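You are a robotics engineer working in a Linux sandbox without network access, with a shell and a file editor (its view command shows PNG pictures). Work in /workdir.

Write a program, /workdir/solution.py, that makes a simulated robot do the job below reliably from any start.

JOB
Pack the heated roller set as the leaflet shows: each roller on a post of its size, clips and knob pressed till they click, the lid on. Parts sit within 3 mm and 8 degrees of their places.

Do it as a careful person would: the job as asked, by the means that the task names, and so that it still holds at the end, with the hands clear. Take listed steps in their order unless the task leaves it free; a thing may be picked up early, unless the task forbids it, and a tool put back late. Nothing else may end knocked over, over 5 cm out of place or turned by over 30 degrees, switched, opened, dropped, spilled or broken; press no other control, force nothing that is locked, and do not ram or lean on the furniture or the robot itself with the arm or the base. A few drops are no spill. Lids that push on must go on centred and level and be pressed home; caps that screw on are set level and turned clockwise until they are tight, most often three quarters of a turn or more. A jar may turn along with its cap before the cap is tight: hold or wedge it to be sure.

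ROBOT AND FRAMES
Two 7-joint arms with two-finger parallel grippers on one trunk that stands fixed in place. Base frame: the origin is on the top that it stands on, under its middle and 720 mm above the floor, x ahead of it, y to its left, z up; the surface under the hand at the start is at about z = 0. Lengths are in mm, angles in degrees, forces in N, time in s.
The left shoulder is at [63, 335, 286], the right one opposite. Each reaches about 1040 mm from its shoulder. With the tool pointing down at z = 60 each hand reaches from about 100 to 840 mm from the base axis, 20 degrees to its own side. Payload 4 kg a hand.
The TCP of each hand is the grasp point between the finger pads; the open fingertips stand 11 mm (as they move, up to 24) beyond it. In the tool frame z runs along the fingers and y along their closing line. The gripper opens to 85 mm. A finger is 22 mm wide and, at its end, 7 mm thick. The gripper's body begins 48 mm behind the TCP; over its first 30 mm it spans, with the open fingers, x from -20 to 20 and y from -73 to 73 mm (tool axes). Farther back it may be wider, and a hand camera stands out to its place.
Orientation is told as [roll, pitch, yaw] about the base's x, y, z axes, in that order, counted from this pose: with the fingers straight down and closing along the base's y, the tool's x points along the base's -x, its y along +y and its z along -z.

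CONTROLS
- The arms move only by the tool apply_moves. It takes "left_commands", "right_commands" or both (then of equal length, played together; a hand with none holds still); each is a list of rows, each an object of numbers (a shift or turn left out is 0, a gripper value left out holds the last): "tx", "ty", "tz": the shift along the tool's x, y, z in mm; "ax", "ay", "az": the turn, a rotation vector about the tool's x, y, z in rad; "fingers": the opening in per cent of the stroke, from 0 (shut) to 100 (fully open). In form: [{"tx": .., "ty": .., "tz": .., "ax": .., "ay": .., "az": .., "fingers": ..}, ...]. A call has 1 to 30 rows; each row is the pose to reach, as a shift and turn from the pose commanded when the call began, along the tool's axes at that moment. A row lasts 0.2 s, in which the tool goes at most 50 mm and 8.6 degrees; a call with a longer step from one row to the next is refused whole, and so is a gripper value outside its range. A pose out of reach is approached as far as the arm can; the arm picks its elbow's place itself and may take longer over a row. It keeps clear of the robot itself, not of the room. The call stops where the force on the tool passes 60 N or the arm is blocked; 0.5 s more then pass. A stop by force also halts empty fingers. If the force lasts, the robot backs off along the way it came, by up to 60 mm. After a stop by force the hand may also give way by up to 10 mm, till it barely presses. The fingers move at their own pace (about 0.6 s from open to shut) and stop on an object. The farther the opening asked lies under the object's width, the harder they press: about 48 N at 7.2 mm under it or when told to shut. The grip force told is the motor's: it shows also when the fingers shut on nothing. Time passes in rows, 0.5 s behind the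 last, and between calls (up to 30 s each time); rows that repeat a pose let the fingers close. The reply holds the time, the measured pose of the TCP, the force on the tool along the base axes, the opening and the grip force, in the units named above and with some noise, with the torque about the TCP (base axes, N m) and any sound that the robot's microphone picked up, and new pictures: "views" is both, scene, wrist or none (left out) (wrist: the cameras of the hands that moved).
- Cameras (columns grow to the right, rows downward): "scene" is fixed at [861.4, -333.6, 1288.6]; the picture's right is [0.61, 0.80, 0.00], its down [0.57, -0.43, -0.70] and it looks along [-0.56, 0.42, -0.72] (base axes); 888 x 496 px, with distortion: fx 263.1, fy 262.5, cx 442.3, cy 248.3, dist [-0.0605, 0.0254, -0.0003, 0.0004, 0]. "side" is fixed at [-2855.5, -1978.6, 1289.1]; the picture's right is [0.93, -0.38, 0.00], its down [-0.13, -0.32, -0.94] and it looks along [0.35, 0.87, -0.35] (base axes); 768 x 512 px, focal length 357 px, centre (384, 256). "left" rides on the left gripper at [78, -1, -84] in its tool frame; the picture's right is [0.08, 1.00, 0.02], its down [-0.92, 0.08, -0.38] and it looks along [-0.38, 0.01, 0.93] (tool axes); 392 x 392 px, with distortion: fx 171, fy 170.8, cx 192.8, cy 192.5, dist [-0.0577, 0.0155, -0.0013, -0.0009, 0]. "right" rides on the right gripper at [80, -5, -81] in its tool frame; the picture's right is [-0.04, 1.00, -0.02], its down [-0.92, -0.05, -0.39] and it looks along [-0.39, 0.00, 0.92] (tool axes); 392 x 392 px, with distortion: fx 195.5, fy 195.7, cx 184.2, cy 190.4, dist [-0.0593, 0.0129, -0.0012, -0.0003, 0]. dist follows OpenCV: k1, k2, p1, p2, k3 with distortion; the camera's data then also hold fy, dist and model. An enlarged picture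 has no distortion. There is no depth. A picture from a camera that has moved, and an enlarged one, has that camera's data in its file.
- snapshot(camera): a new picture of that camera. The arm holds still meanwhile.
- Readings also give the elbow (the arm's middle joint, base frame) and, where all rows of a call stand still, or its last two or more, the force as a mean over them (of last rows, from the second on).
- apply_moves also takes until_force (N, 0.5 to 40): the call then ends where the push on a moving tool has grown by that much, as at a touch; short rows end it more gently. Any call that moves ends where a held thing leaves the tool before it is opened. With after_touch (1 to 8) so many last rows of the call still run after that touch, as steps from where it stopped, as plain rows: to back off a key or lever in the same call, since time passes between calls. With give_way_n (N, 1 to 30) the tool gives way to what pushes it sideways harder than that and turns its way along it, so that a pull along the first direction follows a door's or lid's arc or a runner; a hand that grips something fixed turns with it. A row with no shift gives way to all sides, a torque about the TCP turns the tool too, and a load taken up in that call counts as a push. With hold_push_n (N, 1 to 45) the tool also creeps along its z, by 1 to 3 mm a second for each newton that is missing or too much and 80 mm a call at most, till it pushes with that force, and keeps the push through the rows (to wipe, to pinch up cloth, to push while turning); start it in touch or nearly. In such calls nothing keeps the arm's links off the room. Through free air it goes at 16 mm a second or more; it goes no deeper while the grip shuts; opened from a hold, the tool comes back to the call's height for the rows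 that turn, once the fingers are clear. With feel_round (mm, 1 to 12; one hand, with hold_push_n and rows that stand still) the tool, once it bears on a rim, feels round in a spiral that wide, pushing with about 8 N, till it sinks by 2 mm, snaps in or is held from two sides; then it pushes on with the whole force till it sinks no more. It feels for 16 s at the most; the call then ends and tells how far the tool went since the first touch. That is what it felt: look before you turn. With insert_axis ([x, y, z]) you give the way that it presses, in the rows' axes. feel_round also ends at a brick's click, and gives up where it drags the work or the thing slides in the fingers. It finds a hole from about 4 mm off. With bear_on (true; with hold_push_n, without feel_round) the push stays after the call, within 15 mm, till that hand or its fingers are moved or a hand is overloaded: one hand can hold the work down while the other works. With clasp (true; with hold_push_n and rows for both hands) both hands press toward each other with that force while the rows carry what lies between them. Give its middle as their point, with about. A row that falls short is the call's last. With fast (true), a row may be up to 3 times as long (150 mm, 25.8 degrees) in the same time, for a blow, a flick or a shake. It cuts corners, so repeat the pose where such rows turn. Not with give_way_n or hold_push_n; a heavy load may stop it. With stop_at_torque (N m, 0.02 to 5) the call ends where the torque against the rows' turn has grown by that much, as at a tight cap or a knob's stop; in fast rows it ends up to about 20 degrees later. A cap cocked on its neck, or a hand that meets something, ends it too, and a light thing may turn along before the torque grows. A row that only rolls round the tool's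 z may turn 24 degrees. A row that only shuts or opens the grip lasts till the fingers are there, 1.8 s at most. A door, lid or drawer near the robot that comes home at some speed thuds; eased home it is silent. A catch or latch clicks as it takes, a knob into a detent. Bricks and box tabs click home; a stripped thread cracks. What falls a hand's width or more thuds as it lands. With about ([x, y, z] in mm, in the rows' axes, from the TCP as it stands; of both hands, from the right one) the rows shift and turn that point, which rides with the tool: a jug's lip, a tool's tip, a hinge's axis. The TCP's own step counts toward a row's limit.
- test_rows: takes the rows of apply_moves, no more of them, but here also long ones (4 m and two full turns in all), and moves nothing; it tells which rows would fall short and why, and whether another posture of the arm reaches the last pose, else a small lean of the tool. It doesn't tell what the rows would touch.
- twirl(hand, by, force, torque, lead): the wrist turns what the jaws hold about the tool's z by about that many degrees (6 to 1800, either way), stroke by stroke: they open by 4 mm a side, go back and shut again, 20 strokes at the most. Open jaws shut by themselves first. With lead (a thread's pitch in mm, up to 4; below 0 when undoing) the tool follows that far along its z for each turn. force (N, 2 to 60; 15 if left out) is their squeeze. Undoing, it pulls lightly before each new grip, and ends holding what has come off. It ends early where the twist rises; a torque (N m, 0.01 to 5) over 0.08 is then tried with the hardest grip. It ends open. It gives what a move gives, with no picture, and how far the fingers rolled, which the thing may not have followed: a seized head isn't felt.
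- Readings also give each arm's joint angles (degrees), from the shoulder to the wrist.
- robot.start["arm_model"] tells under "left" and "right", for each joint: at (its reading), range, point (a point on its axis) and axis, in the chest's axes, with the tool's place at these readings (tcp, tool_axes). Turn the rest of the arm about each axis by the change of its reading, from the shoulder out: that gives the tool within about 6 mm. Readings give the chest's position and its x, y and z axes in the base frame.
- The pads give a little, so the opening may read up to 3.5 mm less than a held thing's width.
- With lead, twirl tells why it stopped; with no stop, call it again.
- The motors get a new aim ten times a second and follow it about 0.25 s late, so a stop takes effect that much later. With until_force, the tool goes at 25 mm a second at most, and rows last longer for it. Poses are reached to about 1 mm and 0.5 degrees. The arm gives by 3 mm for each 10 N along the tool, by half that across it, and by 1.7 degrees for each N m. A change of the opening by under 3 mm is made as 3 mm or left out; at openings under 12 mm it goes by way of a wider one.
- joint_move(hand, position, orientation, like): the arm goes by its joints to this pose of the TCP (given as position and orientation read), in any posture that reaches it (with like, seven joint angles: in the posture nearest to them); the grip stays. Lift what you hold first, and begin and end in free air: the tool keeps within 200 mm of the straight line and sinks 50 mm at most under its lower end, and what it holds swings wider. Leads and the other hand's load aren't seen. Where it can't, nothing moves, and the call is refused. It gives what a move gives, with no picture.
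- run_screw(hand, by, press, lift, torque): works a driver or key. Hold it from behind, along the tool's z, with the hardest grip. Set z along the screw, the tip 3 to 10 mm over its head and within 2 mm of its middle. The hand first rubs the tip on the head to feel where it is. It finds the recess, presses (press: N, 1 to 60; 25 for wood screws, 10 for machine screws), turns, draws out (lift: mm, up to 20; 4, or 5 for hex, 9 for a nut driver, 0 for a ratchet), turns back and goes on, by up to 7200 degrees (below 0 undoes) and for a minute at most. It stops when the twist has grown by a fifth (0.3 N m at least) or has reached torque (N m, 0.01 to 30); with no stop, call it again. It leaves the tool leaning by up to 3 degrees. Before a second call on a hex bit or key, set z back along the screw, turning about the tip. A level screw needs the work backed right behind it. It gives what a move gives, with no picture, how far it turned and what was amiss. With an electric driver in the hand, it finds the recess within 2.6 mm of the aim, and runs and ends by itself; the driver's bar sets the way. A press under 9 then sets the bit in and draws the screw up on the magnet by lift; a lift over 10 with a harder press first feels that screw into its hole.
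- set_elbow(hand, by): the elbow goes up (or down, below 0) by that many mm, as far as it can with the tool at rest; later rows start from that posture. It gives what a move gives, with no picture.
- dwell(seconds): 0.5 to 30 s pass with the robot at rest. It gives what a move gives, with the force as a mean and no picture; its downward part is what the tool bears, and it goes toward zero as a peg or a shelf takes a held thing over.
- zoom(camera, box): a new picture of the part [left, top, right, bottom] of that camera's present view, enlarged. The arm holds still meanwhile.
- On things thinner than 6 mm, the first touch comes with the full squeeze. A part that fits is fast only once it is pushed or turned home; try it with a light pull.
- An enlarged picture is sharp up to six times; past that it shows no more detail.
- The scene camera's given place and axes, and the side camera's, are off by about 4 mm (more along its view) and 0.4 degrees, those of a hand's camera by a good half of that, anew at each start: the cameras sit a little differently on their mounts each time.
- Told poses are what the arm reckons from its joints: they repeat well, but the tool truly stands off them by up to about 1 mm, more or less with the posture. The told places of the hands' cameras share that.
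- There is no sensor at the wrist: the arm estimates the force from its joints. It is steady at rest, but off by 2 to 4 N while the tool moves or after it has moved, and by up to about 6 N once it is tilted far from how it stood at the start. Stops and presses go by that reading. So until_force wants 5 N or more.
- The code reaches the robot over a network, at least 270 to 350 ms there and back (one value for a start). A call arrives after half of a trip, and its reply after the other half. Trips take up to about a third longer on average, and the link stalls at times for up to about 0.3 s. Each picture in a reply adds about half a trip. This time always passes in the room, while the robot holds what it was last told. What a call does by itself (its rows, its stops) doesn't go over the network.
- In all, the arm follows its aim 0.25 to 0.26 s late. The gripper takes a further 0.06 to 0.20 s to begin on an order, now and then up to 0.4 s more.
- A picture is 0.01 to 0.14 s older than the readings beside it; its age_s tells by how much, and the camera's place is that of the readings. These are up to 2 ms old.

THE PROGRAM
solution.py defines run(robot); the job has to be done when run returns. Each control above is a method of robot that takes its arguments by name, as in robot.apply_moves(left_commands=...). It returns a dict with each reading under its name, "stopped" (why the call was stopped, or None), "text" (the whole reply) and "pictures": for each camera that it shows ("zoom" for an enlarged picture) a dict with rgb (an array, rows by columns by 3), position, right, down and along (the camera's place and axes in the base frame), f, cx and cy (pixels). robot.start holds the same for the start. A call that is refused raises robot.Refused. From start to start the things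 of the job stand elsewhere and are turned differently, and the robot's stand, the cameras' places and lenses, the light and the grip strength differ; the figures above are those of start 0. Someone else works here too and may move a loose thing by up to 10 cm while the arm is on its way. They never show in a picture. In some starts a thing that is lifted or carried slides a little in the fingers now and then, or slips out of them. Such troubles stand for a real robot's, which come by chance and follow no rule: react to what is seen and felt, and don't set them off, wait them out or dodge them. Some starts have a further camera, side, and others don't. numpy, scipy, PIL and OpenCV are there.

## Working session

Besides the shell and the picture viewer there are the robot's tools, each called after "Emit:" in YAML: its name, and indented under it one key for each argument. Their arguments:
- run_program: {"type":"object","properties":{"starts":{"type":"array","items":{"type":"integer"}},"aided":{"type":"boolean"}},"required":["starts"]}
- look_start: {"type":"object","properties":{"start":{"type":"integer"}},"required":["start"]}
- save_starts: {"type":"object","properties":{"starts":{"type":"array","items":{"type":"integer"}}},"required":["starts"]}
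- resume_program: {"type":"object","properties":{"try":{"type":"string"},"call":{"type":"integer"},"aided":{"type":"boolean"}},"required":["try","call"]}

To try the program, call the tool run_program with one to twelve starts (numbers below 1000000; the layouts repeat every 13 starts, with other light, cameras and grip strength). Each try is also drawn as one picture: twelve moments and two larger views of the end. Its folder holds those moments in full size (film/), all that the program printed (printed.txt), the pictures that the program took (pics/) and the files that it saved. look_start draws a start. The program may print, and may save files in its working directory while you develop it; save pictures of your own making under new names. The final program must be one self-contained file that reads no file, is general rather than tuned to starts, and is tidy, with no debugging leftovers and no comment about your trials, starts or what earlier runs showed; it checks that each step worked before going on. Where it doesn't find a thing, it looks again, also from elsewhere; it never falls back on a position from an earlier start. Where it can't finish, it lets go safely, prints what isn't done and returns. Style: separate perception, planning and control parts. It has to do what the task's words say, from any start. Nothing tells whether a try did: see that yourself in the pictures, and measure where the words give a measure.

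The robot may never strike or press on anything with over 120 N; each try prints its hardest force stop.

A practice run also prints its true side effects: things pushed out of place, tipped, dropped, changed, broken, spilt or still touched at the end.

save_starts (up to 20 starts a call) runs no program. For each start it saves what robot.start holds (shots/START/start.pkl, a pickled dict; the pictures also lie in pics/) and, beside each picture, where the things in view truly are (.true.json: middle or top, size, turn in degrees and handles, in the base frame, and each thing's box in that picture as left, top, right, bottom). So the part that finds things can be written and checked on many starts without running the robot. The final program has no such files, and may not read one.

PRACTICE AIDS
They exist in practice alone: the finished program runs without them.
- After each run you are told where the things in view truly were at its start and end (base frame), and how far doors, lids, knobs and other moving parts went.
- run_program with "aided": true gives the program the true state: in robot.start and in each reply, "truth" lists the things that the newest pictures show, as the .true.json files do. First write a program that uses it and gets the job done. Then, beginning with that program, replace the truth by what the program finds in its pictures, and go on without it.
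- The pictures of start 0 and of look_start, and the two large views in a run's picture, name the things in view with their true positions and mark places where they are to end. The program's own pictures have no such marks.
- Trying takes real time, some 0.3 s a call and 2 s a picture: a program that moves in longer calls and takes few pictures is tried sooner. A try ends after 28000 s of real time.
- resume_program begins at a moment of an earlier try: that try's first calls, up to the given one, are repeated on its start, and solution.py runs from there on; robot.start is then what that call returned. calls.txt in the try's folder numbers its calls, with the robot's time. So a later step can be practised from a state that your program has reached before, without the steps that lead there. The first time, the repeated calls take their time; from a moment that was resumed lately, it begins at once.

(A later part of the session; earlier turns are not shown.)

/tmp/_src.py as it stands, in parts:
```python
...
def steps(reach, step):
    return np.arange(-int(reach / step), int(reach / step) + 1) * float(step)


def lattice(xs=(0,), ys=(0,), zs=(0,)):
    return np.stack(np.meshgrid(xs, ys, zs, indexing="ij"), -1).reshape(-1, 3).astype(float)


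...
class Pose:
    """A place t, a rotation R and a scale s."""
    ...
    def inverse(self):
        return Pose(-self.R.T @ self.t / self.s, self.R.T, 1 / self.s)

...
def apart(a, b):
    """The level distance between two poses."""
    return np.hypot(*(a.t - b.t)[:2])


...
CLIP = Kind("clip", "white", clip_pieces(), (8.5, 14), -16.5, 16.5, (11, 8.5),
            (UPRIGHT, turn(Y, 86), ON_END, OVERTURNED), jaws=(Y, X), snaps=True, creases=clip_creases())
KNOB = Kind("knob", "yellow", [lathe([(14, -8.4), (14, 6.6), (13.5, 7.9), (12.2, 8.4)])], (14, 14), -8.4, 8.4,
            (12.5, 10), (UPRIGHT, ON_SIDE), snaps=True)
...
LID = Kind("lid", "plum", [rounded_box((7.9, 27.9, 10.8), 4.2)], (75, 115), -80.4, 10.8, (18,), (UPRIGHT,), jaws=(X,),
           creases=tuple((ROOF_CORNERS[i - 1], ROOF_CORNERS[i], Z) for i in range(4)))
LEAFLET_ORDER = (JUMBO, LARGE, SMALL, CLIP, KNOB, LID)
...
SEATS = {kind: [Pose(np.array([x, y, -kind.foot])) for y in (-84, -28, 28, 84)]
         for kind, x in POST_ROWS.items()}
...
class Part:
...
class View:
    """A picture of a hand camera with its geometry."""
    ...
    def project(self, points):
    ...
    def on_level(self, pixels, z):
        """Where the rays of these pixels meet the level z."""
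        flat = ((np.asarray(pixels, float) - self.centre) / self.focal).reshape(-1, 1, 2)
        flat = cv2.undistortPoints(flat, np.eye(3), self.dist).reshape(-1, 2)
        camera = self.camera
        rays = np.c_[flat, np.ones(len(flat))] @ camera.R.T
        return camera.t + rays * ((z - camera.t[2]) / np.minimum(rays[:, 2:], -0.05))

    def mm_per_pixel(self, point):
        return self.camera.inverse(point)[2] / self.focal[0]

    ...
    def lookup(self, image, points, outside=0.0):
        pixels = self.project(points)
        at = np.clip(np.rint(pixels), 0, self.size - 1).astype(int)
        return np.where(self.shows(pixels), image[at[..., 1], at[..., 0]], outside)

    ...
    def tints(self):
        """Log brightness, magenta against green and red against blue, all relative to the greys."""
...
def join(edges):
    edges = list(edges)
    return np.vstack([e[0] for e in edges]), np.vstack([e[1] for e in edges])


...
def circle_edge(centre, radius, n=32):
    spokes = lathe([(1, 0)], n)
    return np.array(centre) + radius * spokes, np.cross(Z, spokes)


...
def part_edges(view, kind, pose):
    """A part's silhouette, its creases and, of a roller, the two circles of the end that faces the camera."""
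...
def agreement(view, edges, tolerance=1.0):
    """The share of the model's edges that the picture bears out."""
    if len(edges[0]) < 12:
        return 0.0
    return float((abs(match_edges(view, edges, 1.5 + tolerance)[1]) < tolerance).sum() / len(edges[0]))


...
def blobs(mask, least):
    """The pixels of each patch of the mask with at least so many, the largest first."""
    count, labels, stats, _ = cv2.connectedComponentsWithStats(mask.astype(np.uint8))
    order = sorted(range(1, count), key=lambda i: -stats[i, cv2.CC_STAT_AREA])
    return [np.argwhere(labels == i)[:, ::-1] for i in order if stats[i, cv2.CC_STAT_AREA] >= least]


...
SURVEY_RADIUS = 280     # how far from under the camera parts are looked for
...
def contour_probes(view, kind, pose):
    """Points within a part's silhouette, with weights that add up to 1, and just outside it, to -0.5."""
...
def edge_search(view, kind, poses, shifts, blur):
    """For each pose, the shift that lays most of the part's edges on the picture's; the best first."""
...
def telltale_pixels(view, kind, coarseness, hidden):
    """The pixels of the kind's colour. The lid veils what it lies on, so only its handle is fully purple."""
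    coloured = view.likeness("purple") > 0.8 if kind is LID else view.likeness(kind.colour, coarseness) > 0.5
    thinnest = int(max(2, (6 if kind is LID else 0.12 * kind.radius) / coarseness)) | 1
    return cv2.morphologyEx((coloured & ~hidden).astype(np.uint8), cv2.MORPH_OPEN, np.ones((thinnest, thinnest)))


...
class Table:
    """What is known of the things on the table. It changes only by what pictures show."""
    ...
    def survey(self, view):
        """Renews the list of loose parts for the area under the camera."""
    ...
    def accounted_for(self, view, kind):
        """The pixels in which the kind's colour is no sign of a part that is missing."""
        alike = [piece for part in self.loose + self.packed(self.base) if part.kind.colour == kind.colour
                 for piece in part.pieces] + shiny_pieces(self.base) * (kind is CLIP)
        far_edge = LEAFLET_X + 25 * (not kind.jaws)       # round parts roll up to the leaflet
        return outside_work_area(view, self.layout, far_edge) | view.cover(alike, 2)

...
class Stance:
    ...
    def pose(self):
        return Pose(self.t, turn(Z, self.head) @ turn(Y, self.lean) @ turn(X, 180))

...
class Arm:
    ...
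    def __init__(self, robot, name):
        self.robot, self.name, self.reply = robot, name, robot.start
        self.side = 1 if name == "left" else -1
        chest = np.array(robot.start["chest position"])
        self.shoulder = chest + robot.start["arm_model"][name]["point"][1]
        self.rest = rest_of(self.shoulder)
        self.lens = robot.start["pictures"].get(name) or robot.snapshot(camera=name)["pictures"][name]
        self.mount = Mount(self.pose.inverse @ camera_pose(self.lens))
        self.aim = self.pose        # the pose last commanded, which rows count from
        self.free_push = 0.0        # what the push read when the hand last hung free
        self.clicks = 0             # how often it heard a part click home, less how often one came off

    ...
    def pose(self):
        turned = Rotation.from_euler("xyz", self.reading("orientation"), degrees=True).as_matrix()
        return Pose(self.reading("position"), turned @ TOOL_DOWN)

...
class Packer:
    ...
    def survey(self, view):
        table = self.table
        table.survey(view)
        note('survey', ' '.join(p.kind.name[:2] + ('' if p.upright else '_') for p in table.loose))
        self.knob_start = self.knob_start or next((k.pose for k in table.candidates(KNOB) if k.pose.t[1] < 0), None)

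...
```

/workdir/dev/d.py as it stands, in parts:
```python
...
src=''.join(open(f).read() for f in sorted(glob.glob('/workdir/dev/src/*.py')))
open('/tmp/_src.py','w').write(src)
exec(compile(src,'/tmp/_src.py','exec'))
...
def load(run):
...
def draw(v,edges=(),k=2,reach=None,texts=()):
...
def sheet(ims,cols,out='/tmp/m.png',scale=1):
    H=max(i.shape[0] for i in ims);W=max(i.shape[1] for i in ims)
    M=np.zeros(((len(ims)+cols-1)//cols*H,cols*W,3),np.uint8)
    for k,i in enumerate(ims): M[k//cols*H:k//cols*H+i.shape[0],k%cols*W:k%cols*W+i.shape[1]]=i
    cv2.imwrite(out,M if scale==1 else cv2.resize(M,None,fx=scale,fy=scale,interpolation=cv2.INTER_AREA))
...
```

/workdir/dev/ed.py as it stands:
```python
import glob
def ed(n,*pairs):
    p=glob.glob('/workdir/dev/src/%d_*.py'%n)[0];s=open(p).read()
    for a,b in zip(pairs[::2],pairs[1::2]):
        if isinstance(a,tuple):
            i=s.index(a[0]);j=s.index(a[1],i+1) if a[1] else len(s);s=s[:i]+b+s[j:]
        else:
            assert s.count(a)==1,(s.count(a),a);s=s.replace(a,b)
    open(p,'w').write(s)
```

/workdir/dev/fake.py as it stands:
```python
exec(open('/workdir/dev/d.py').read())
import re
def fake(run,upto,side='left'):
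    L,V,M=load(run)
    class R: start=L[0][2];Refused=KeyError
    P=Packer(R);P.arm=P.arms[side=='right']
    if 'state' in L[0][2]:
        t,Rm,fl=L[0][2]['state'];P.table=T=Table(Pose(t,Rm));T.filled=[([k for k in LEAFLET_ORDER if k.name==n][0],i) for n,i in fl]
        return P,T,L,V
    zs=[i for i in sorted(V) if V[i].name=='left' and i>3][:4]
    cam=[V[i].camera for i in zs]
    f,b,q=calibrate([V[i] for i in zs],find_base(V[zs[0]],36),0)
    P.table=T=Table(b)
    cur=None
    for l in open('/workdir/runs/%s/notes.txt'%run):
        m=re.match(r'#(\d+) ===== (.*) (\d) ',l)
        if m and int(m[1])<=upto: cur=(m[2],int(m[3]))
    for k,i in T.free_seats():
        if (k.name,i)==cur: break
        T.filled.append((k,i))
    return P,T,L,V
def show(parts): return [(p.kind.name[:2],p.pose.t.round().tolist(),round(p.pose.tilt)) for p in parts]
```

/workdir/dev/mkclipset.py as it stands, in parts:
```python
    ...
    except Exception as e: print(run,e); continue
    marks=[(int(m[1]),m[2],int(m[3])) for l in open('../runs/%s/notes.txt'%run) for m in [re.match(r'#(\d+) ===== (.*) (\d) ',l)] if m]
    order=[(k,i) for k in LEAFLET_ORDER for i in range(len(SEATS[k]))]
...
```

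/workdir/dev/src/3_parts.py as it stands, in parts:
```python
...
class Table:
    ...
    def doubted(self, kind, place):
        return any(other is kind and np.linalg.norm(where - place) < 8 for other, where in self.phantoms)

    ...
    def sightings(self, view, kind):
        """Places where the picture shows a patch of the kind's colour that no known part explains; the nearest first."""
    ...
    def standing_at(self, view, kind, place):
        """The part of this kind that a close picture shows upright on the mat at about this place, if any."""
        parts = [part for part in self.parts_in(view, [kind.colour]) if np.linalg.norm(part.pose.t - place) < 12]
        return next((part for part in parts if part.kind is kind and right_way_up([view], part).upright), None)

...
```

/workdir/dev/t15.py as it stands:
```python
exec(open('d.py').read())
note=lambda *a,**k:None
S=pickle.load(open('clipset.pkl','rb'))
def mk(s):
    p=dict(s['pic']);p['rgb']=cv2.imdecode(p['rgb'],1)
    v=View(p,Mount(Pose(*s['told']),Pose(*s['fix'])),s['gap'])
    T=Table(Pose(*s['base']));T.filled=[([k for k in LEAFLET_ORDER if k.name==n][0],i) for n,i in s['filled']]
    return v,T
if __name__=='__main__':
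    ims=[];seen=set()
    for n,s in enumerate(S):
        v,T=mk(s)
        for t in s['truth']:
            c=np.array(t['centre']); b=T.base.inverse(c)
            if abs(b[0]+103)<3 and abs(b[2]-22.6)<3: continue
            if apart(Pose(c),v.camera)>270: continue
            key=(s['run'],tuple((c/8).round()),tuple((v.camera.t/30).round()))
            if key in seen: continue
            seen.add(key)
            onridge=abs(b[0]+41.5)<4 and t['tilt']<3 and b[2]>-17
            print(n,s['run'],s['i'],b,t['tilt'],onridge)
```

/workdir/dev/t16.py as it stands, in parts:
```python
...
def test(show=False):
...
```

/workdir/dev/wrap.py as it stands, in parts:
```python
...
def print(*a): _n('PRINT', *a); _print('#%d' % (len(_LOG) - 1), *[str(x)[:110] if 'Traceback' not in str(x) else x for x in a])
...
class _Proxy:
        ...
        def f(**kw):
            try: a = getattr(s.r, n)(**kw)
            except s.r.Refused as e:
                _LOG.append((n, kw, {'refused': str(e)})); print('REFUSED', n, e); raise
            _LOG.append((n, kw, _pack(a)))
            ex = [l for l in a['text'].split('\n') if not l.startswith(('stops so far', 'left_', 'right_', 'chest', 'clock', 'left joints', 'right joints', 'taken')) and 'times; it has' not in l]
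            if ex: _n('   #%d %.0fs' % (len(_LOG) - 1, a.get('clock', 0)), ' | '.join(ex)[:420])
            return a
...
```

View /tmp/m.png

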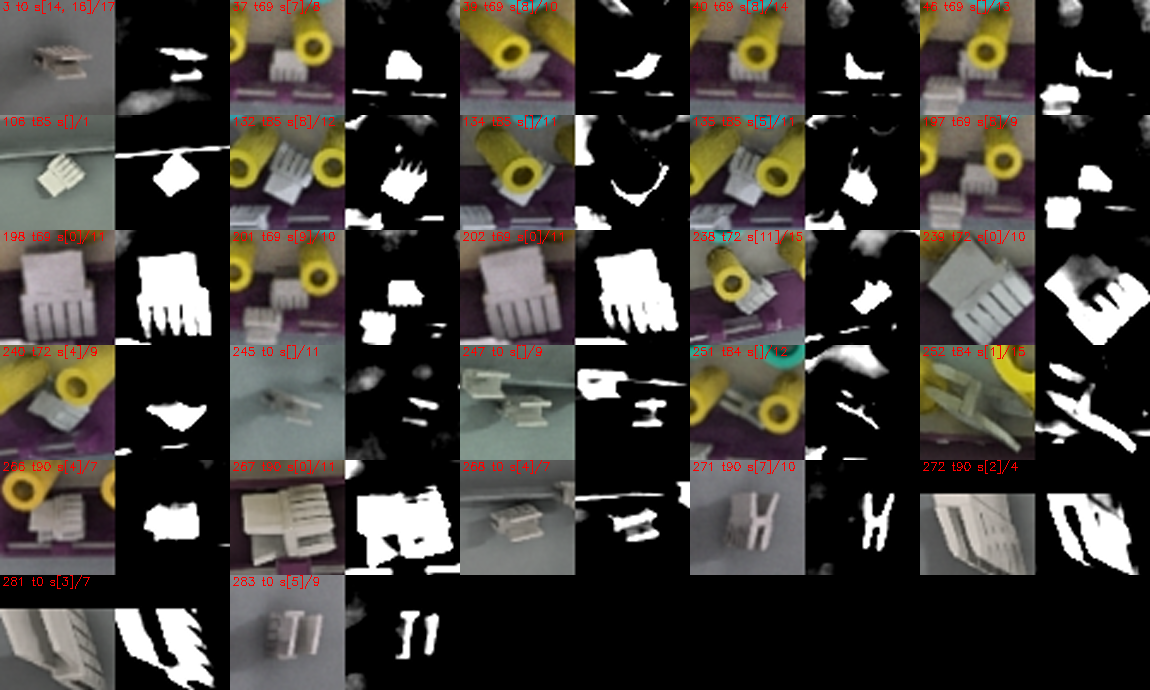

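```bash
cd /workdir/dev; cat > t17.py <<'E'
exec(open('t16.py').read().split("if __name__=='__main__': test")[0])
by={}
for n,c,tilt,b in cases: by.setdefault(n,[]).append(c)
ims=[];rows=[]
for n in [3,37,39,40,132,135,197,201,238,240,251,266,268,271,283,245,247]:
    v,T=mk(S[n]);T.survey(v)
    level=T.base.t[2];co=v.mm_per_pixel(v.on_level(v.size/2,level)[0])
    col=telltale_pixels(v,CLIP,co,T.accounted_for(v,CLIP));area=(CLIP.radius/co)**2
    light,mag,warm=v.tints()
    det=abs(light-cv2.GaussianBlur(light,(0,0),1.5))
    im=cv2.resize(v.rgb.astype(np.uint8)[...,::-1],None,fx=1,fy=1)
    for px in blobs(col,0.25*area):
        if len(px)>6*area: continue
        pl=v.on_level(px.mean(0),level)[0]
        if apart(Pose(pl),v.camera)>SURVEY_RADIUS: continue
        true=any(np.linalg.norm(v.project(c)-px.mean(0))<10 for c in by[n])
        I=(px[:,1],px[:,0]);b=T.base.inverse(pl)
        print(n,'TRUE ' if true else '     ',b[:2].round(),'a%.2f'%(len(px)/area),'L%.2f m%.2f w%.2f d%.3f'%(light[I].mean(),mag[I].mean(),warm[I].mean(),det[I].mean()))
        m=np.zeros(col.shape,np.uint8);m[I]=1
        cv2.drawContours(im,cv2.findContours(m,0,1)[0],-1,(0,255,0) if true else (0,0,255),1)
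    ims.append(im[::-1,::-1])
sheet(ims[:12],4)
E
time python t17.py
```

```text
3       [-35. -58.] a1.52 L0.07 m-0.04 w0.18 d0.006
3       [ 15. -96.] a1.46 L0.17 m0.01 w0.04 d0.037
3       [-28.  59.] a1.29 L-0.05 m-0.08 w0.21 d0.005
3       [  6. -53.] a1.20 L0.23 m-0.01 w0.03 d0.011
3       [-23.   0.] a1.19 L-0.08 m-0.07 w0.21 d0.005
3       [ 62. -62.] a1.15 L0.04 m0.06 w0.12 d0.035
3       [-15. 178.] a1.14 L-0.05 m-0.00 w-0.02 d0.016
3       [-35. -90.] a0.89 L0.02 m-0.06 w0.18 d0.021
3       [-57. 173.] a0.88 L-0.04 m-0.01 w-0.02 d0.017
3       [60.  5.] a0.86 L-0.04 m0.06 w0.18 d0.018
3       [-110. -193.] a0.61 L0.03 m-0.00 w-0.01 d0.006
3       [14. 98.] a0.57 L-0.24 m-0.01 w0.09 d0.027
3       [-95. 169.] a0.49 L-0.06 m-0.01 w-0.02 d0.014
3       [61. 61.] a0.45 L-0.16 m0.09 w0.21 d0.018
3       [ 37. 168.] a0.38 L-0.03 m-0.01 w-0.02 d0.014
3 TRUE  [ -75. -212.] a0.38 L0.19 m0.01 w0.08 d0.086
3 TRUE  [ -93. -218.] a0.29 L0.20 m-0.00 w0.04 d0.063
37 TRUE  [-87. -15.] a1.13 L0.05 m-0.00 w0.09 d0.079
37       [17. 95.] a1.09 L-0.16 m-0.03 w0.06 d0.018
37       [ 17. -96.] a1.02 L-0.01 m0.01 w0.04 d0.028
37       [-32. -88.] a0.68 L-0.09 m-0.05 w0.14 d0.018
37       [  7. -52.] a0.67 L0.01 m-0.03 w0.02 d0.008
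37       [-25.  67.] a0.61 L-0.14 m-0.07 w0.21 d0.009
37       [-35. -57.] a0.57 L-0.01 m-0.03 w0.19 d0.007
37       [-38.  54.] a0.29 L-0.07 m-0.05 w0.25 d0.007
39       [64. 52.] a3.65 L-0.05 m0.06 w0.07 d0.041
39       [ 15. -52.] a3.38 L-0.04 m-0.01 w-0.02 d0.038
39       [16. 78.] a2.50 L-0.23 m-0.06 w-0.02 d0.016
39       [150. -60.] a1.67 L0.16 m0.01 w0.00 d0.026
39       [ 66. -72.] a1.01 L0.15 m0.09 w0.09 d0.062
39       [-51. 102.] a0.54 L-0.34 m-0.02 w0.27 d0.052
39 TRUE  [-89. -32.] a0.53 L0.05 m-0.01 w0.10 d0.084
39       [-18.  98.] a0.35 L-0.34 m-0.09 w0.19 d0.025
39       [136. 459.] a0.34 L-0.28 m-0.00 w-0.01 d0.018
39       [131. 440.] a0.29 L-0.32 m-0.00 w-0.00 d0.030
40       [-24. -55.] a1.87 L-0.10 m-0.04 w0.16 d0.008
40       [-21.   4.] a1.30 L-0.15 m-0.08 w0.21 d0.009
40       [ 159. -299.] a1.24 L0.55 m0.01 w0.04 d0.008
40       [16. 87.] a1.13 L-0.11 m-0.02 w0.05 d0.025
40       [62. 81.] a1.08 L-0.06 m0.02 w0.08 d0.027
40       [-156. -232.] a0.93 L0.17 m0.01 w0.00 d0.009
40       [-31.  86.] a0.90 L-0.21 m-0.06 w0.15 d0.023
40       [  10. -101.] a0.58 L-0.15 m-0.02 w0.00 d0.029
40       [-156. -171.] a0.57 L0.17 m0.01 w0.01 d0.008
40 TRUE  [-93.  -9.] a0.51 L0.02 m-0.01 w0.13 d0.103
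40       [ 118. -333.] a0.49 L0.22 m0.02 w0.03 d0.014
40       [47. 83.] a0.43 L0.19 m0.06 w0.08 d0.055
40       [-47.  59.] a0.42 L-0.09 m-0.07 w0.24 d0.009
40       [ -47. -102.] a0.30 L-0.27 m-0.02 w0.13 d0.020
132       [  8. -54.] a1.30 L-0.00 m-0.01 w0.03 d0.008
132 TRUE  [-84.  70.] a1.21 L0.15 m-0.01 w0.12 d0.107
132       [ 16. -96.] a1.10 L-0.01 m0.02 w0.04 d0.029
132       [-13. 175.] a0.87 L-0.02 m-0.00 w-0.05 d0.012
132       [-25.  63.] a0.83 L-0.27 m-0.08 w0.22 d0.007
132       [-34. -57.] a0.81 L-0.09 m-0.02 w0.14 d0.006
132       [-57. 173.] a0.72 L-0.01 m-0.00 w-0.04 d0.013
132       [-37. -94.] a0.60 L-0.17 m-0.05 w0.12 d0.020
132       [ 62. -60.] a0.46 L-0.14 m0.08 w0.11 d0.024
132       [-20.   1.] a0.45 L-0.31 m-0.05 w0.17 d0.005
132       [12. 97.] a0.28 L-0.41 m-0.02 w0.03 d0.014
132       [-97. 169.] a0.26 L-0.01 m-0.01 w-0.05 d0.010
135       [ 106. -318.] a3.26 L0.44 m0.01 w0.07 d0.012
135       [-17.   5.] a1.55 L-0.30 m-0.08 w0.17 d0.009
135       [-27. -55.] a1.18 L-0.22 m-0.03 w0.15 d0.005
135 TRUE  [-86.  77.] a0.80 L0.17 m-0.01 w0.14 d0.090
135       [ 10. -99.] a0.73 L-0.19 m0.01 w0.01 d0.030
135       [-11. 167.] a0.64 L-0.03 m-0.00 w-0.04 d0.012
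135       [   3. -316.] a0.62 L0.07 m0.04 w0.03 d0.014
135       [-55. 165.] a0.49 L-0.01 m-0.01 w-0.04 d0.014
135       [-26.  83.] a0.48 L-0.41 m-0.09 w0.20 d0.020
135       [ 150. -323.] a0.40 L0.59 m0.03 w0.11 d0.006
135       [ -49. -102.] a0.34 L-0.30 m-0.02 w0.14 d0.024
197       [ 12. -52.] a1.31 L0.04 m-0.01 w0.04 d0.011
197       [17. 96.] a0.98 L-0.17 m-0.02 w0.06 d0.018
197       [ 16. -96.] a0.98 L-0.03 m0.01 w0.05 d0.029
197 TRUE  [-87. -15.] a0.90 L0.01 m-0.01 w0.11 d0.068
197       [-29. -58.] a0.66 L-0.00 m-0.03 w0.15 d0.009
197       [-33. -90.] a0.56 L-0.12 m-0.05 w0.15 d0.017
197       [-31.  57.] a0.46 L-0.09 m-0.07 w0.21 d0.008
197       [ 63. -60.] a0.41 L-0.14 m0.09 w0.13 d0.026
197       [-31.   1.] a0.32 L-0.13 m-0.04 w0.21 d0.010
201       [17. 96.] a1.03 L-0.17 m-0.03 w0.06 d0.017
201 TRUE  [-85. -11.] a1.00 L0.05 m-0.01 w0.10 d0.070
201       [ 16. -97.] a0.91 L-0.01 m0.01 w0.05 d0.027
201       [-28.  61.] a0.78 L-0.11 m-0.06 w0.21 d0.008
201       [  9. -53.] a0.75 L-0.00 m-0.02 w0.03 d0.012
201       [-33. -57.] a0.56 L-0.03 m-0.04 w0.19 d0.009
201       [ 64. -61.] a0.43 L-0.16 m0.09 w0.13 d0.030
201       [59. 60.] a0.37 L-0.11 m0.05 w0.13 d0.021
201       [-30.  -0.] a0.37 L-0.13 m-0.05 w0.20 d0.009
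201       [-38. -98.] a0.26 L-0.15 m-0.06 w0.13 d0.014
238       [-33. -70.] a2.18 L0.01 m-0.03 w0.10 d0.015
238       [-40.  76.] a2.17 L-0.15 m-0.01 w0.03 d0.011
238       [ 17. -92.] a1.48 L0.09 m0.02 w0.04 d0.037
238       [  52. -118.] a1.04 L0.26 m0.16 w0.13 d0.073
238 TRUE  [-86. -52.] a0.99 L0.14 m0.01 w0.07 d0.096
238       [ 61. -57.] a0.93 L0.04 m0.08 w0.08 d0.036
238       [-15. 178.] a0.90 L-0.05 m-0.01 w-0.03 d0.016
238       [-58. 170.] a0.63 L-0.03 m-0.02 w-0.03 d0.017
238       [58.  7.] a0.53 L-0.08 m0.08 w0.11 d0.017
238       [  9. -57.] a0.49 L0.02 m-0.01 w0.02 d0.008
238       [18. 99.] a0.47 L-0.16 m0.04 w0.04 d0.051
238       [ 38. 168.] a0.44 L-0.03 m-0.01 w-0.03 d0.015
238       [25. 40.] a0.35 L0.12 m0.13 w0.11 d0.066
238       [59. 58.] a0.32 L-0.08 m0.14 w0.14 d0.038
238       [ 24. -29.] a0.28 L0.14 m0.14 w0.12 d0.058
240       [17. 71.] a2.72 L0.01 m-0.00 w0.02 d0.028
240       [-31.  71.] a1.50 L-0.03 m-0.02 w0.01 d0.033
240 TRUE  [-86. -38.] a1.11 L0.08 m0.02 w0.10 d0.080
240       [ 18. -98.] a0.93 L-0.20 m0.05 w0.04 d0.014
240       [-23. -97.] a0.91 L-0.19 m-0.06 w0.16 d0.015
240       [   3. -295.] a0.77 L0.09 m0.04 w0.01 d0.019
240       [ 14. -46.] a0.62 L-0.21 m-0.03 w-0.04 d0.007
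240       [13. -1.] a0.50 L-0.24 m-0.03 w-0.05 d0.010
240       [  84. -412.] a0.48 L0.29 m0.08 w0.05 d0.043
251       [ 105. -219.] a2.80 L0.28 m0.13 w0.09 d0.069
251       [-29.  65.] a1.47 L-0.25 m-0.05 w0.18 d0.007
251       [ 16. -93.] a1.32 L0.01 m0.02 w0.03 d0.027
251       [  7. -56.] a1.18 L-0.02 m-0.01 w0.03 d0.008
251       [-33.   1.] a1.05 L-0.20 m-0.03 w0.16 d0.006
251       [17. 97.] a0.87 L-0.31 m-0.02 w0.06 d0.018
251       [-33. -86.] a0.81 L-0.13 m-0.04 w0.14 d0.017
251       [-11. 172.] a0.72 L-0.01 m-0.02 w-0.05 d0.009
251       [-58. 171.] a0.63 L-0.02 m-0.02 w-0.05 d0.013
251       [ 62. -61.] a0.57 L-0.13 m0.07 w0.08 d0.028
251       [-134.  145.] a0.56 L-0.06 m-0.03 w-0.05 d0.015
251       [-40. -56.] a0.50 L-0.09 m-0.01 w0.15 d0.007
266 TRUE  [-93.  81.] a1.79 L0.08 m-0.01 w0.10 d0.060
266       [  9. -53.] a1.22 L-0.02 m-0.03 w0.01 d0.012
266       [ 16. -96.] a1.11 L-0.07 m0.00 w0.03 d0.030
266       [-202. -130.] a0.57 L0.01 m0.01 w0.01 d0.007
266       [ 145. -248.] a0.45 L0.33 m0.02 w0.03 d0.008
266       [ 61. -59.] a0.39 L-0.16 m0.08 w0.11 d0.019
266       [13. 97.] a0.27 L-0.36 m-0.03 w0.03 d0.010
268       [15. 73.] a3.11 L0.02 m-0.02 w0.00 d0.030
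268       [-24. -96.] a0.93 L-0.32 m-0.09 w0.20 d0.018
268       [ 17. -96.] a0.86 L-0.36 m-0.02 w-0.01 d0.012
268       [  -1. -287.] a0.84 L0.04 m0.03 w0.00 d0.020
268 TRUE  [ -57. -336.] a0.83 L0.08 m-0.01 w0.04 d0.064
268       [10.  1.] a0.36 L-0.24 m-0.10 w-0.11 d0.010
268       [-61. -99.] a0.32 L-0.38 m-0.04 w0.26 d0.053
271       [  6. -54.] a1.41 L-0.02 m-0.03 w0.02 d0.012
271       [ 16. -96.] a1.07 L-0.06 m0.01 w0.03 d0.027
271 TRUE  [  39. -192.] a0.89 L0.21 m0.00 w0.04 d0.115
271       [-201. -130.] a0.69 L0.02 m0.01 w0.01 d0.007
271       [ 145. -248.] a0.54 L0.33 m0.02 w0.03 d0.008
271       [ 61. -61.] a0.49 L-0.16 m0.08 w0.11 d0.024
271       [13. 96.] a0.37 L-0.36 m-0.03 w0.04 d0.008
271       [-33.  54.] a0.32 L-0.19 m-0.06 w0.20 d0.007
271       [-27. -58.] a0.31 L-0.09 m-0.04 w0.13 d0.007
271       [59.  7.] a0.26 L-0.23 m0.07 w0.13 d0.017
283       [  5. -55.] a1.76 L-0.00 m-0.03 w0.02 d0.009
283       [ 15. -97.] a0.97 L-0.06 m0.00 w0.03 d0.027
283       [ 144. -248.] a0.59 L0.32 m0.02 w0.03 d0.008
283       [-202. -131.] a0.54 L0.03 m0.01 w0.01 d0.008
283 TRUE  [  41. -190.] a0.45 L0.17 m0.00 w0.04 d0.106
283       [15. 95.] a0.45 L-0.31 m-0.01 w0.04 d0.021
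283       [ 61. -62.] a0.43 L-0.20 m0.08 w0.12 d0.021
283       [-31.  55.] a0.42 L-0.21 m-0.06 w0.19 d0.007
283       [  40. -205.] a0.40 L0.20 m-0.00 w0.04 d0.078
245       [ 105. -219.] a2.76 L0.28 m0.13 w0.09 d0.069
245       [-132.  132.] a1.49 L-0.06 m-0.02 w-0.05 d0.020
245       [-35. -74.] a1.44 L-0.11 m-0.03 w0.13 d0.011
245       [-29.  61.] a1.35 L-0.18 m-0.04 w0.17 d0.005
245       [ 16. -93.] a1.31 L0.01 m0.02 w0.03 d0.027
245       [  8. -56.] a1.22 L-0.02 m-0.01 w0.02 d0.009
245       [17. 96.] a0.90 L-0.30 m-0.02 w0.05 d0.015
245       [-10. 173.] a0.82 L-0.01 m-0.02 w-0.05 d0.009
245       [-58. 171.] a0.69 L-0.02 m-0.02 w-0.05 d0.013
245       [ 62. -61.] a0.55 L-0.14 m0.07 w0.08 d0.027
245       [-109. -182.] a0.35 L0.00 m-0.01 w-0.04 d0.005
247       [17. 65.] a2.68 L0.01 m-0.01 w0.01 d0.020
247       [ 102. -425.] a2.52 L0.54 m0.03 w0.04 d0.020
247       [  64. -435.] a1.38 L0.42 m0.02 w0.03 d0.019
247       [13. -4.] a1.21 L-0.27 m-0.03 w-0.03 d0.013
247       [   5. -300.] a1.08 L0.04 m0.04 w-0.00 d0.015
247       [-27. -96.] a1.06 L-0.30 m-0.07 w0.21 d0.015
247       [ 16. -98.] a0.84 L-0.33 m0.01 w0.04 d0.014
247       [ 11. -48.] a0.63 L-0.32 m-0.03 w-0.01 d0.009
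247       [ 138. -444.] a0.28 L0.58 m0.05 w0.03 d0.014
real	0m11.384s
user	0m11.538s
sys	0m0.124s
```

View /tmp/m.png

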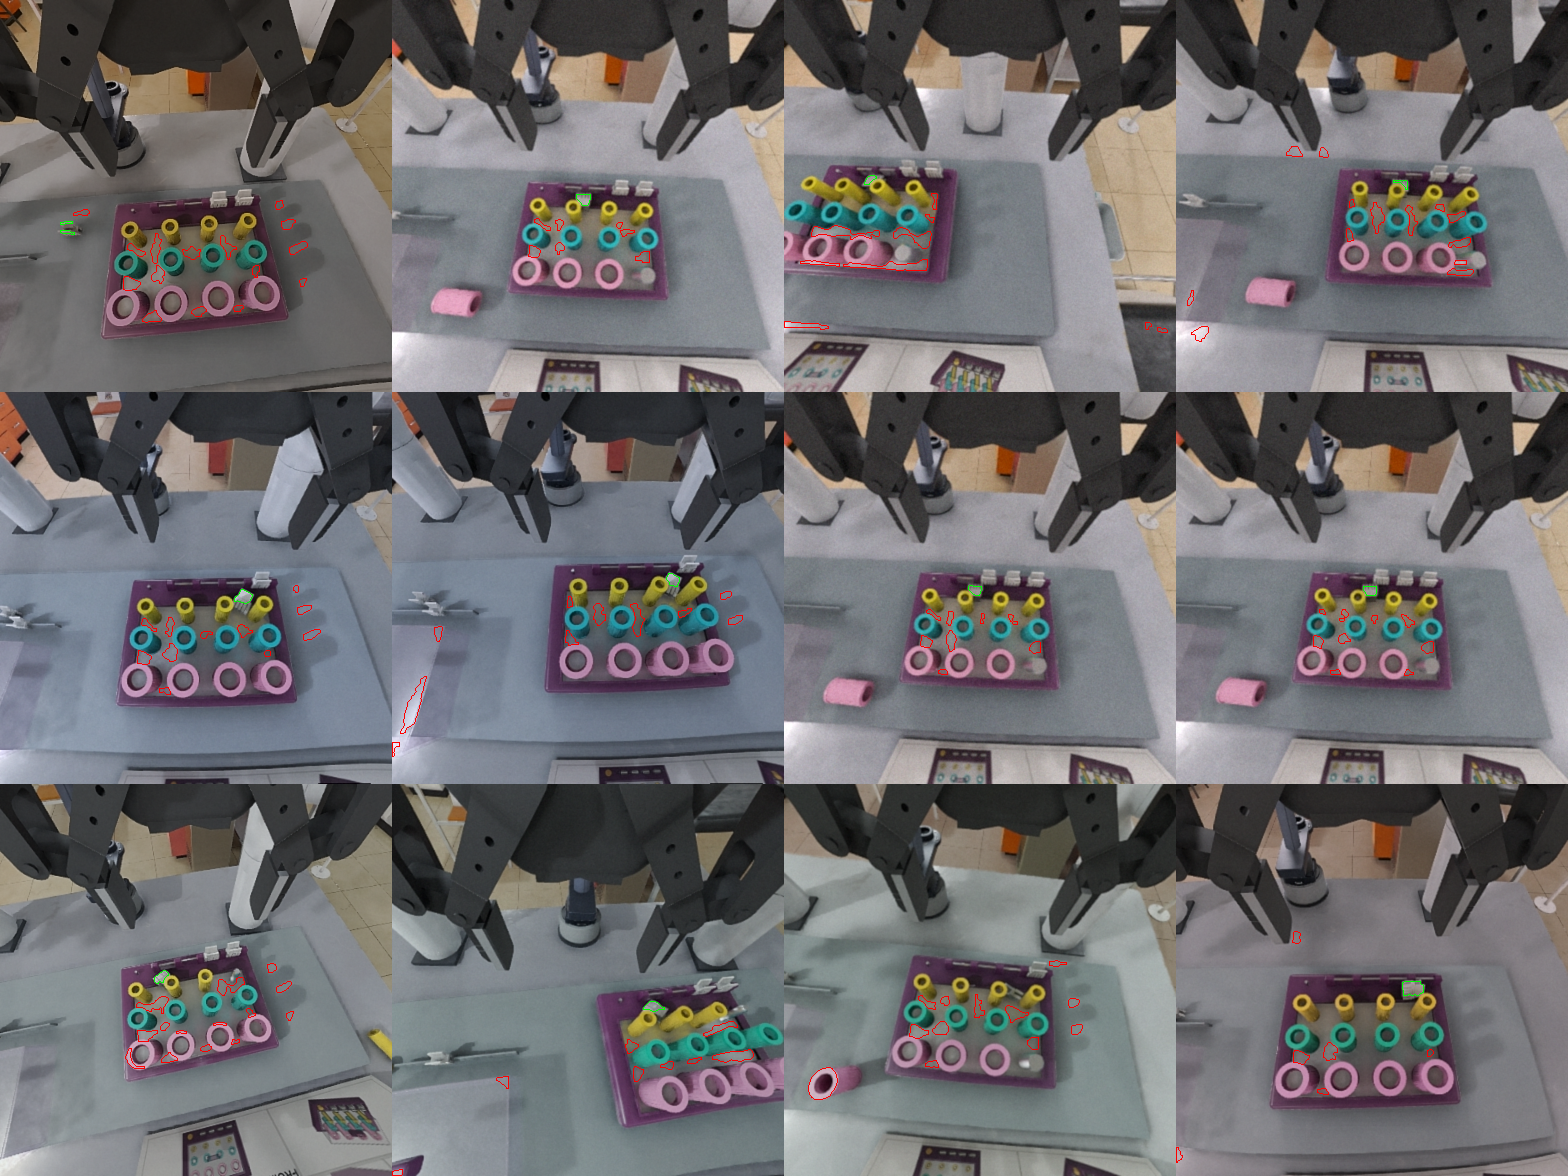

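```bash
cd /workdir/dev; cp -r src src_bak4; cat > /tmp/e.py <<'E'
from ed import ed
ed(2,'''    def likeness(self, colour, mm_per_pixel=2.0):''','''    def crispness(self):
        """How sharply the brightness changes at each pixel. Things are crisp, patches of light and shade are not."""
        light = self.tints()[0]
        return abs(light - cv2.GaussianBlur(light, (0, 0), 1.5))

    def likeness(self, colour, mm_per_pixel=2.0):''')
ed(3,'''def find_parts(view, colour, level, scale, hidden):''','''def solid_likeness(view, colour, coarseness):
    """In the shade only the edges of a clip's wings look white; this fills in what lies between them."""
    image = view.likeness(colour, coarseness)
    if colour != CLIP.colour:
        return image
    crisp = image * (cv2.dilate(view.crispness(), np.ones((3, 3))) > CRISP)
    return np.maximum(image, 0.8 * cv2.morphologyEx(crisp, cv2.MORPH_CLOSE, np.ones((int(KS / coarseness) | 1,) * 2)))


def find_parts(view, colour, level, scale, hidden):''',
'''    image = view.likeness(colour, coarseness) * ~hidden
''','''    image = solid_likeness(view, colour, coarseness) * ~hidden
''',
'''TOLERANCE = 3.0 ''','''CRISP = 0.035
KS = 14
TOLERANCE = 3.0 ''')
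E
PYTHONPATH=. python /tmp/e.py; cat > t18.py <<'E'
exec(open('t16.py').read().split("if __name__=='__main__': test")[0])
for CRISP,KS in eval(sys.argv[1]):
    print(CRISP,KS,end=' ');test(True)
E
(python t18.py "[(0.035,14),(0.035,18)]" & python t18.py "[(0.02,14),(0.0,14)]"; wait)
```

```text
0.02 14 mat 107 survey 98 either 104 | base 18 15 | sightings 512 clips 138 views 72
0.0 14 mat 107 survey 98 either 104 | base 18 15 | sightings 512 clips 138 views 72
0.035 14 mat 107 survey 98 either 104 | base 18 15 | sightings 512 clips 138 views 72
0.035 18 mat 107 survey 88 either 101 | base 18 15 | sightings 523 clips 128 views 72
```

```bash
cd /workdir/dev; cat > t19.py <<'E'
exec(open('t16.py').read().split("if __name__=='__main__': test")[0])
_bm,_fp=best_match,fit_part
tgt=None;log=[]
def best_match(*a):
    r=_bm(*a)
    if np.linalg.norm((r[0].t-tgt)[:2])<15: log.append('s%.2f'%r[1])
    return r
def fit_part(*a,**k):
    r=_fp(*a,**k)
    if np.linalg.norm((r[0].pose.t-tgt)[:2])<15: log.append('q%.2f(t%d)'%(r[1],r[0].pose.tilt))
    return r
for n,c,tilt,b in cases:
    if n not in (3,106,245,247,268,271,272,281,283): continue
    for KS in (1,14):
        tgt=c;log.clear();v,T=mk(S[n]);T.survey(v)
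        print(n,KS,b.round(),tilt,any(p.kind is CLIP and np.linalg.norm(p.pose.t-c)<12 for p in T.loose),' '.join(log))
E
python t19.py
```

```text
3 1 [ -87. -221.  -21.] 0 False s0.37 s0.28 s0.38 s0.35 s0.32 s0.22
3 14 [ -87. -221.  -21.] 0 True s0.57 q0.78(t0) s0.55 q0.44(t86) s0.55 q0.51(t90) s0.52 q0.57(t180)
106 1 [ -66. -366.  -30.] 85 False s0.88 q0.78(t0)
106 14 [ -66. -366.  -30.] 85 False s0.83 q0.78(t0)
245 1 [ -61. -244.  -21.] 0 False 
245 14 [ -61. -244.  -21.] 0 False s0.38 s0.27 s0.32
247 1 [ -61. -244.  -21.] 0 True s0.62 q0.81(t0) s0.40 s0.44 s0.61 q0.79(t180)
247 14 [ -61. -244.  -21.] 0 True s0.70 q0.82(t0) s0.52 q0.56(t86) s0.56 q0.47(t89) s0.68 q0.56(t180)
247 1 [ -42. -347.  -16.] 0 True s0.81 q0.87(t0)
247 14 [ -42. -347.  -16.] 0 True s0.80 q0.87(t0)
247 1 [ -60. -385.  -21.] 0 False s0.38 s0.41 s0.33
247 14 [ -60. -385.  -21.] 0 False s0.44 s0.43 s0.44 s0.41
268 1 [ -59. -343.  -19.] 0 False s0.55 q0.33(t0) s0.43 s0.62 q0.44(t89) s0.53 q0.65(t180) s0.47 s0.49 s0.45
268 14 [ -59. -343.  -19.] 0 True s0.59 q0.95(t0)
268 1 [ -40. -386.  -15.] 0 True s0.80 q0.93(t0)
268 14 [ -40. -386.  -15.] 0 True s0.77 q0.93(t0)
271 1 [  39. -199.  -22.] 90 False s0.36 s0.35 s0.33
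271 14 [  39. -199.  -22.] 90 False s0.42 s0.44 s0.47 s0.44
272 1 [  39. -199.  -22.] 90 False s0.50 s0.43 s0.47 s0.50
272 14 [  39. -199.  -22.] 90 False s0.56 q0.37(t0) s0.45 s0.52 q0.32(t89) s0.53 q0.40(t180)
272 1 [ -97. -321.  -29.] 85 True s0.78 q0.74(t0) s0.95 q0.86(t86)
272 14 [ -97. -321.  -29.] 85 True s0.78 q0.74(t0) s0.95 q0.86(t86)
272 1 [ -40. -386.  -15.] 0 True s0.92 q0.97(t0)
272 14 [ -40. -386.  -15.] 0 True s0.88 q0.97(t0)
281 1 [  39. -201.  -19.] 0 False s0.48 s0.43 s0.52 q0.42(t89) s0.51 q0.36(t180)
281 14 [  39. -201.  -19.] 0 False s0.56 q0.36(t0) s0.51 q0.38(t86) s0.54 q0.43(t90) s0.58 q0.32(t180)
283 1 [  39. -201.  -19.] 0 False s0.36 s0.35 s0.32 s0.33 s0.32 s0.34 s0.27
283 14 [  39. -201.  -19.] 0 False s0.48 s0.45 s0.47 s0.47
```

```bash
cd /workdir/dev; cat > /tmp/e.py <<'E'
from ed import ed
ed(3,'''        if score < 0.5:
            continue''','''        if score < (0.4 if kind is CLIP else 0.5):
            continue''',
'(25 if CLIP in kinds else 150)','(LIM if CLIP in kinds else 150)','KS = 14\n','KS = 14\nLIM = 40\n',
('    def sightings(self','    def standing_at('),'''    def sightings(self, view, kind):
        """Places where the picture shows a patch of the kind's colour that no known part explains; the likeliest first."""
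        level = self.base.t[2] + 60 * (kind is LID)
        coarseness = view.mm_per_pixel(view.on_level(view.size / 2, level)[0])
        coloured = telltale_pixels(view, kind, coarseness, self.accounted_for(view, kind), solid_likeness)
        area, crispness, found = (kind.radius / coarseness) ** 2, view.crispness(), []
        for pixels in blobs(coloured, 0.25 * area):
            place = view.on_level(pixels.mean(0), level)[0]
            off = apart(Pose(place), view.camera) / SURVEY_RADIUS
            crisp = crispness[pixels[:, 1], pixels[:, 0]].mean() / CRISP if kind is CLIP else 1.0
            if len(pixels) < 6 * area and off < 1 and crisp >= 1 and not self.doubted(kind, place):
                found.append((crisp - off, place))
        return best_first(found)

''',
'''def telltale_pixels(view, kind, coarseness, hidden):''','''def telltale_pixels(view, kind, coarseness, hidden, likeness=View.likeness):''',
'''else view.likeness(kind.colour, coarseness) > 0.5''','''else likeness(view, kind.colour, coarseness) > 0.5''',
'''    return [part for _, part in sorted(found, key=lambda entry: -entry[0])]
''','''    return best_first(found)
''',
'''    return [pose for _, pose in sorted(found, key=lambda entry: -entry[0])]
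''','''    return best_first(found)
''')
ed(1,'''@dataclass(frozen=True, eq=False)
class Pose:''','''def best_first(scored):
    """The things of these (score, thing) pairs by falling score."""
    return [thing for _, thing in sorted(scored, key=lambda pair: -pair[0])]


@dataclass(frozen=True, eq=False)
class Pose:''')
E
cat ed.py; PYTHONPATH=. python /tmp/e.py; grep -n "def standing_at" src/3_parts.py;  cat > t18.py <<'E'
exec(open('t16.py').read().split("if __name__=='__main__': test")[0])
for CRISP,KS,LIM in eval(sys.argv[1]):
    t=time.time();print(CRISP,KS,LIM,end=' ');test(len(sys.argv)>2);print(time.time()-t)
E
(python t18.py "[(0.035,14,25),(0.035,11,40)]" & python t18.py "[(0.035,14,40)]" 1; wait)
```

```text
import glob
def ed(n,*pairs):
    p=glob.glob('/workdir/dev/src/%d_*.py'%n)[0];s=open(p).read()
    for a,b in zip(pairs[::2],pairs[1::2]):
        if isinstance(a,tuple):
            i=s.index(a[0]);j=s.index(a[1],i+1) if a[1] else len(s);s=s[:i]+b+s[j:]
        else:
            assert s.count(a)==1,(s.count(a),a);s=s.replace(a,b)
    open(p,'w').write(s)
381:    def standing_at(self, view, kind, place):
0.035 14 40 mat 107 survey 99 either 106 | base 18 16 | sightings 101 clips 140 views 72
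50.88105916976929
0.035 14 25 mat 107 survey 99 either 106 | base 18 16 | sightings 101 clips 140 views 72
50.02984571456909
0.035 11 40 mat 107 survey 97 either 106 | base 18 14 | sightings 98 clips 137 views 72
50.196651458740234
```

View /tmp/m.png

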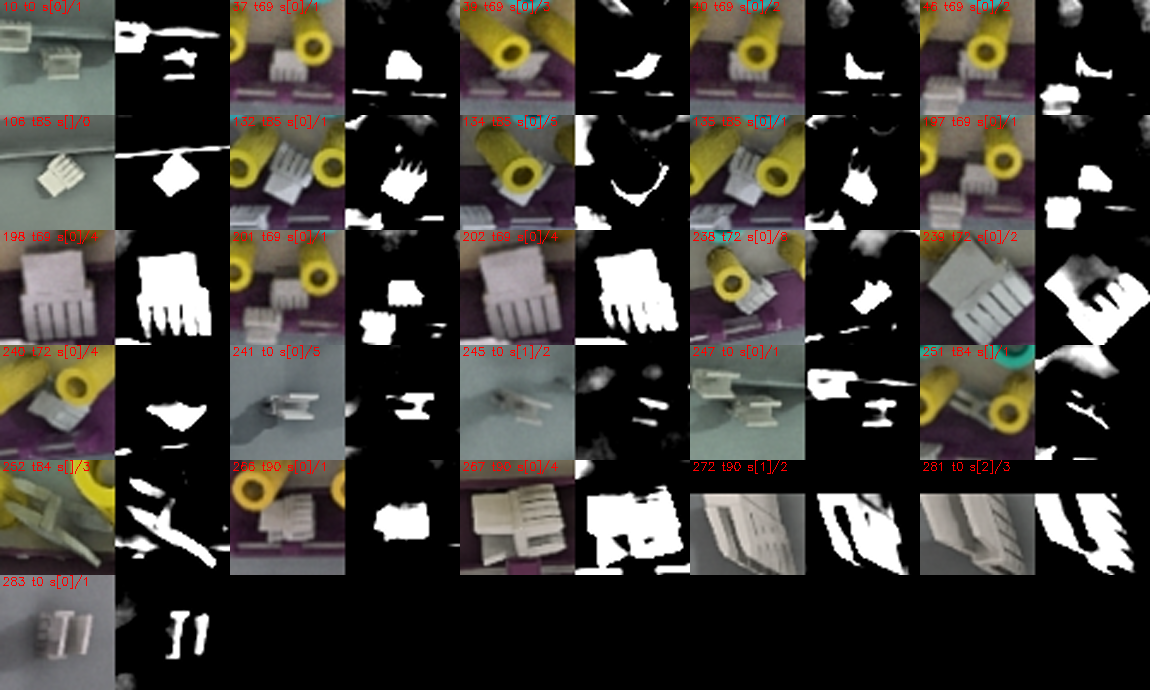

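```bash
cd /workdir/dev; cat > /tmp/e.py <<'E'
from ed import ed
ed(3,('''        pose, score = best_match(view, image, lambda at''','''def solid_likeness'''),'''        shifts = lattice(steps(reach[0], 3), steps(reach[1], 3))
        guess, score = best_match(view, image, lambda at: contour_probes(view, kind, at), poses, shifts)
        if score < (0.35 if kind is CLIP else 0.5):
            continue
        guesses = [guess] + (edge_search(view, kind, poses, shifts, blur)[:NG] if kind is CLIP else [])
        rise = 0.0 if kind is KNOB else 2.0     # the knob is too small for its size in a picture to tell its height
        for guess in guesses:
            part, quality = fit_part([view], Part(kind, guess), (3, 3, rise, 0, 0, 8 * (len(yaws) > 1)), 3.5)
            best = max(best, (merit_of(view, image, part, quality), part), key=lambda entry: entry[0])
    return best


''',
'''def match_blob(''','''def merit_of(view, image, part, quality):
    """How well a fitted part matches the picture's edges and the image of its colour; 0 if too badly."""
    kind = part.kind
    points, weights = contour_probes(view, kind, part.pose)
    score = view.lookup(image, points) @ weights
    if quality < 0.45 or score < 0.3 or score + quality < (0.9 if kind.bore else 1.25):
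        return 0.0
    merit = score + 2 * quality + 0.25 * part.upright
    if kind.bore and part.upright:
        merit += agreement(view, circle_edge(part.pose(kind.top * Z), part.pose.s * kind.bore), 1.5) - 0.4
    return merit


def match_blob(''',
'''    best = (0.0, None)
    for kind, rest in''','''    blur = max(1.0, 1.2 / view.mm_per_pixel(view.on_level(hull, level)[0]))
    best = (0.0, None)
    for kind, rest in''','LIM = 40\n','LIM = 25\nNG = 1\n')
E
PYTHONPATH=. python /tmp/e.py; sed -i 's/CRISP,KS,LIM/CRISP,KS,NG/g' t18.py
(python t18.py "[(0.035,14,2)]" & python t18.py "[(0.035,14,1)]" 1; wait)
```

```text
0.035 14 1 mat 107 survey 103 either 107 | base 18 16 | sightings 99 clips 144 views 72
88.36648416519165
0.035 14 2 mat 107 survey 103 either 107 | base 18 16 | sightings 99 clips 146 views 72
96.15741848945618
```

```bash
cd /workdir/dev; cat > t20.py <<'E'
import sys
txt=open('d.py').read().replace('/workdir/dev/src/','/workdir/dev/%s/'%sys.argv[1]).replace('/tmp/_src.py','/tmp/_%s.py'%sys.argv[1])
exec(txt);exec(open('fake.py').read().split('\n',1)[1])
note=lambda *a,**k:None
out={}
for run in sorted(os.listdir('../runs')):
    if run[:3] not in ('013','016') and run not in('012_start1','012_start6','022_start6','022_start9'): continue
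    P,T,L,V=fake(run,0)
    lines=open('../runs/%s/notes.txt'%run).read().split('\n')
    marks=[(int(m[1]),m[2],int(m[3])) for l in lines for m in [re.match(r'#(\d+) ===== (.*) (\d) ',l)] if m]
    order=[(k,i) for k in LEAFLET_ORDER for i in range(len(SEATS[k]))]
    for i,v in V.items():
        cur=[m for m in marks if m[0]<=i]
        if v.kind!='snapshot' or not cur: continue
        cur=cur[-1]
        if 'roller' in cur[1] and cur[2]: continue
        T=Table(T.base);T.filled=order[:[(k.name,j) for k,j in order].index(cur[1:])]
        T.survey(v);out[run,i]=[(p.kind.name,p.pose.t,p.pose.R) for p in T.loose]
pickle.dump(out,open('/tmp/sv_%s.pkl'%sys.argv[1],'wb'))
E
cat > t21.py <<'E'
exec(open('d.py').read())
A,B=(pickle.load(open('/tmp/sv_%s.pkl'%n,'rb')) for n in('src_bak4','src'))
ims=[];cache={}
for key in A:
    for tag,a,b in(('old',A[key],B[key]),('new',B[key],A[key])):
        for n,t,R in a:
            if not any(n==m and np.linalg.norm(t-u)<5 and abs(R[2,2]-Q[2,2])<.3 for m,u,Q in b):
                if key[0] not in cache: cache={key[0]:load(key[0])[1]}
                v=cache[key[0]][key[1]];k=[k for k in LEAFLET_ORDER if k.name==n][0]
                im=draw(v,[part_edges(v,k,Pose(t,R))],k=4)[::-1,::-1];c=(v.project(t)*4).astype(int)
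                a_=np.pad(im,((70,70),(70,70),(0,0)))[c[1]:c[1]+140,c[0]:c[0]+140].copy()
                cv2.putText(a_,'%s %s %d t%d'%(tag,key[0][1:3]+key[0][9:],key[1],Pose(t,R).tilt),(2,10),0,0.38,(0,255,255),1);ims.append(a_)
print(len(A),len(ims));sheet(ims[:64],8)
E
time (python t20.py src_bak4 & python t20.py src; wait); python t21.py
```

```text
211 30
real	4m6.585s
user	6m34.633s
sys	0m6.996s
```

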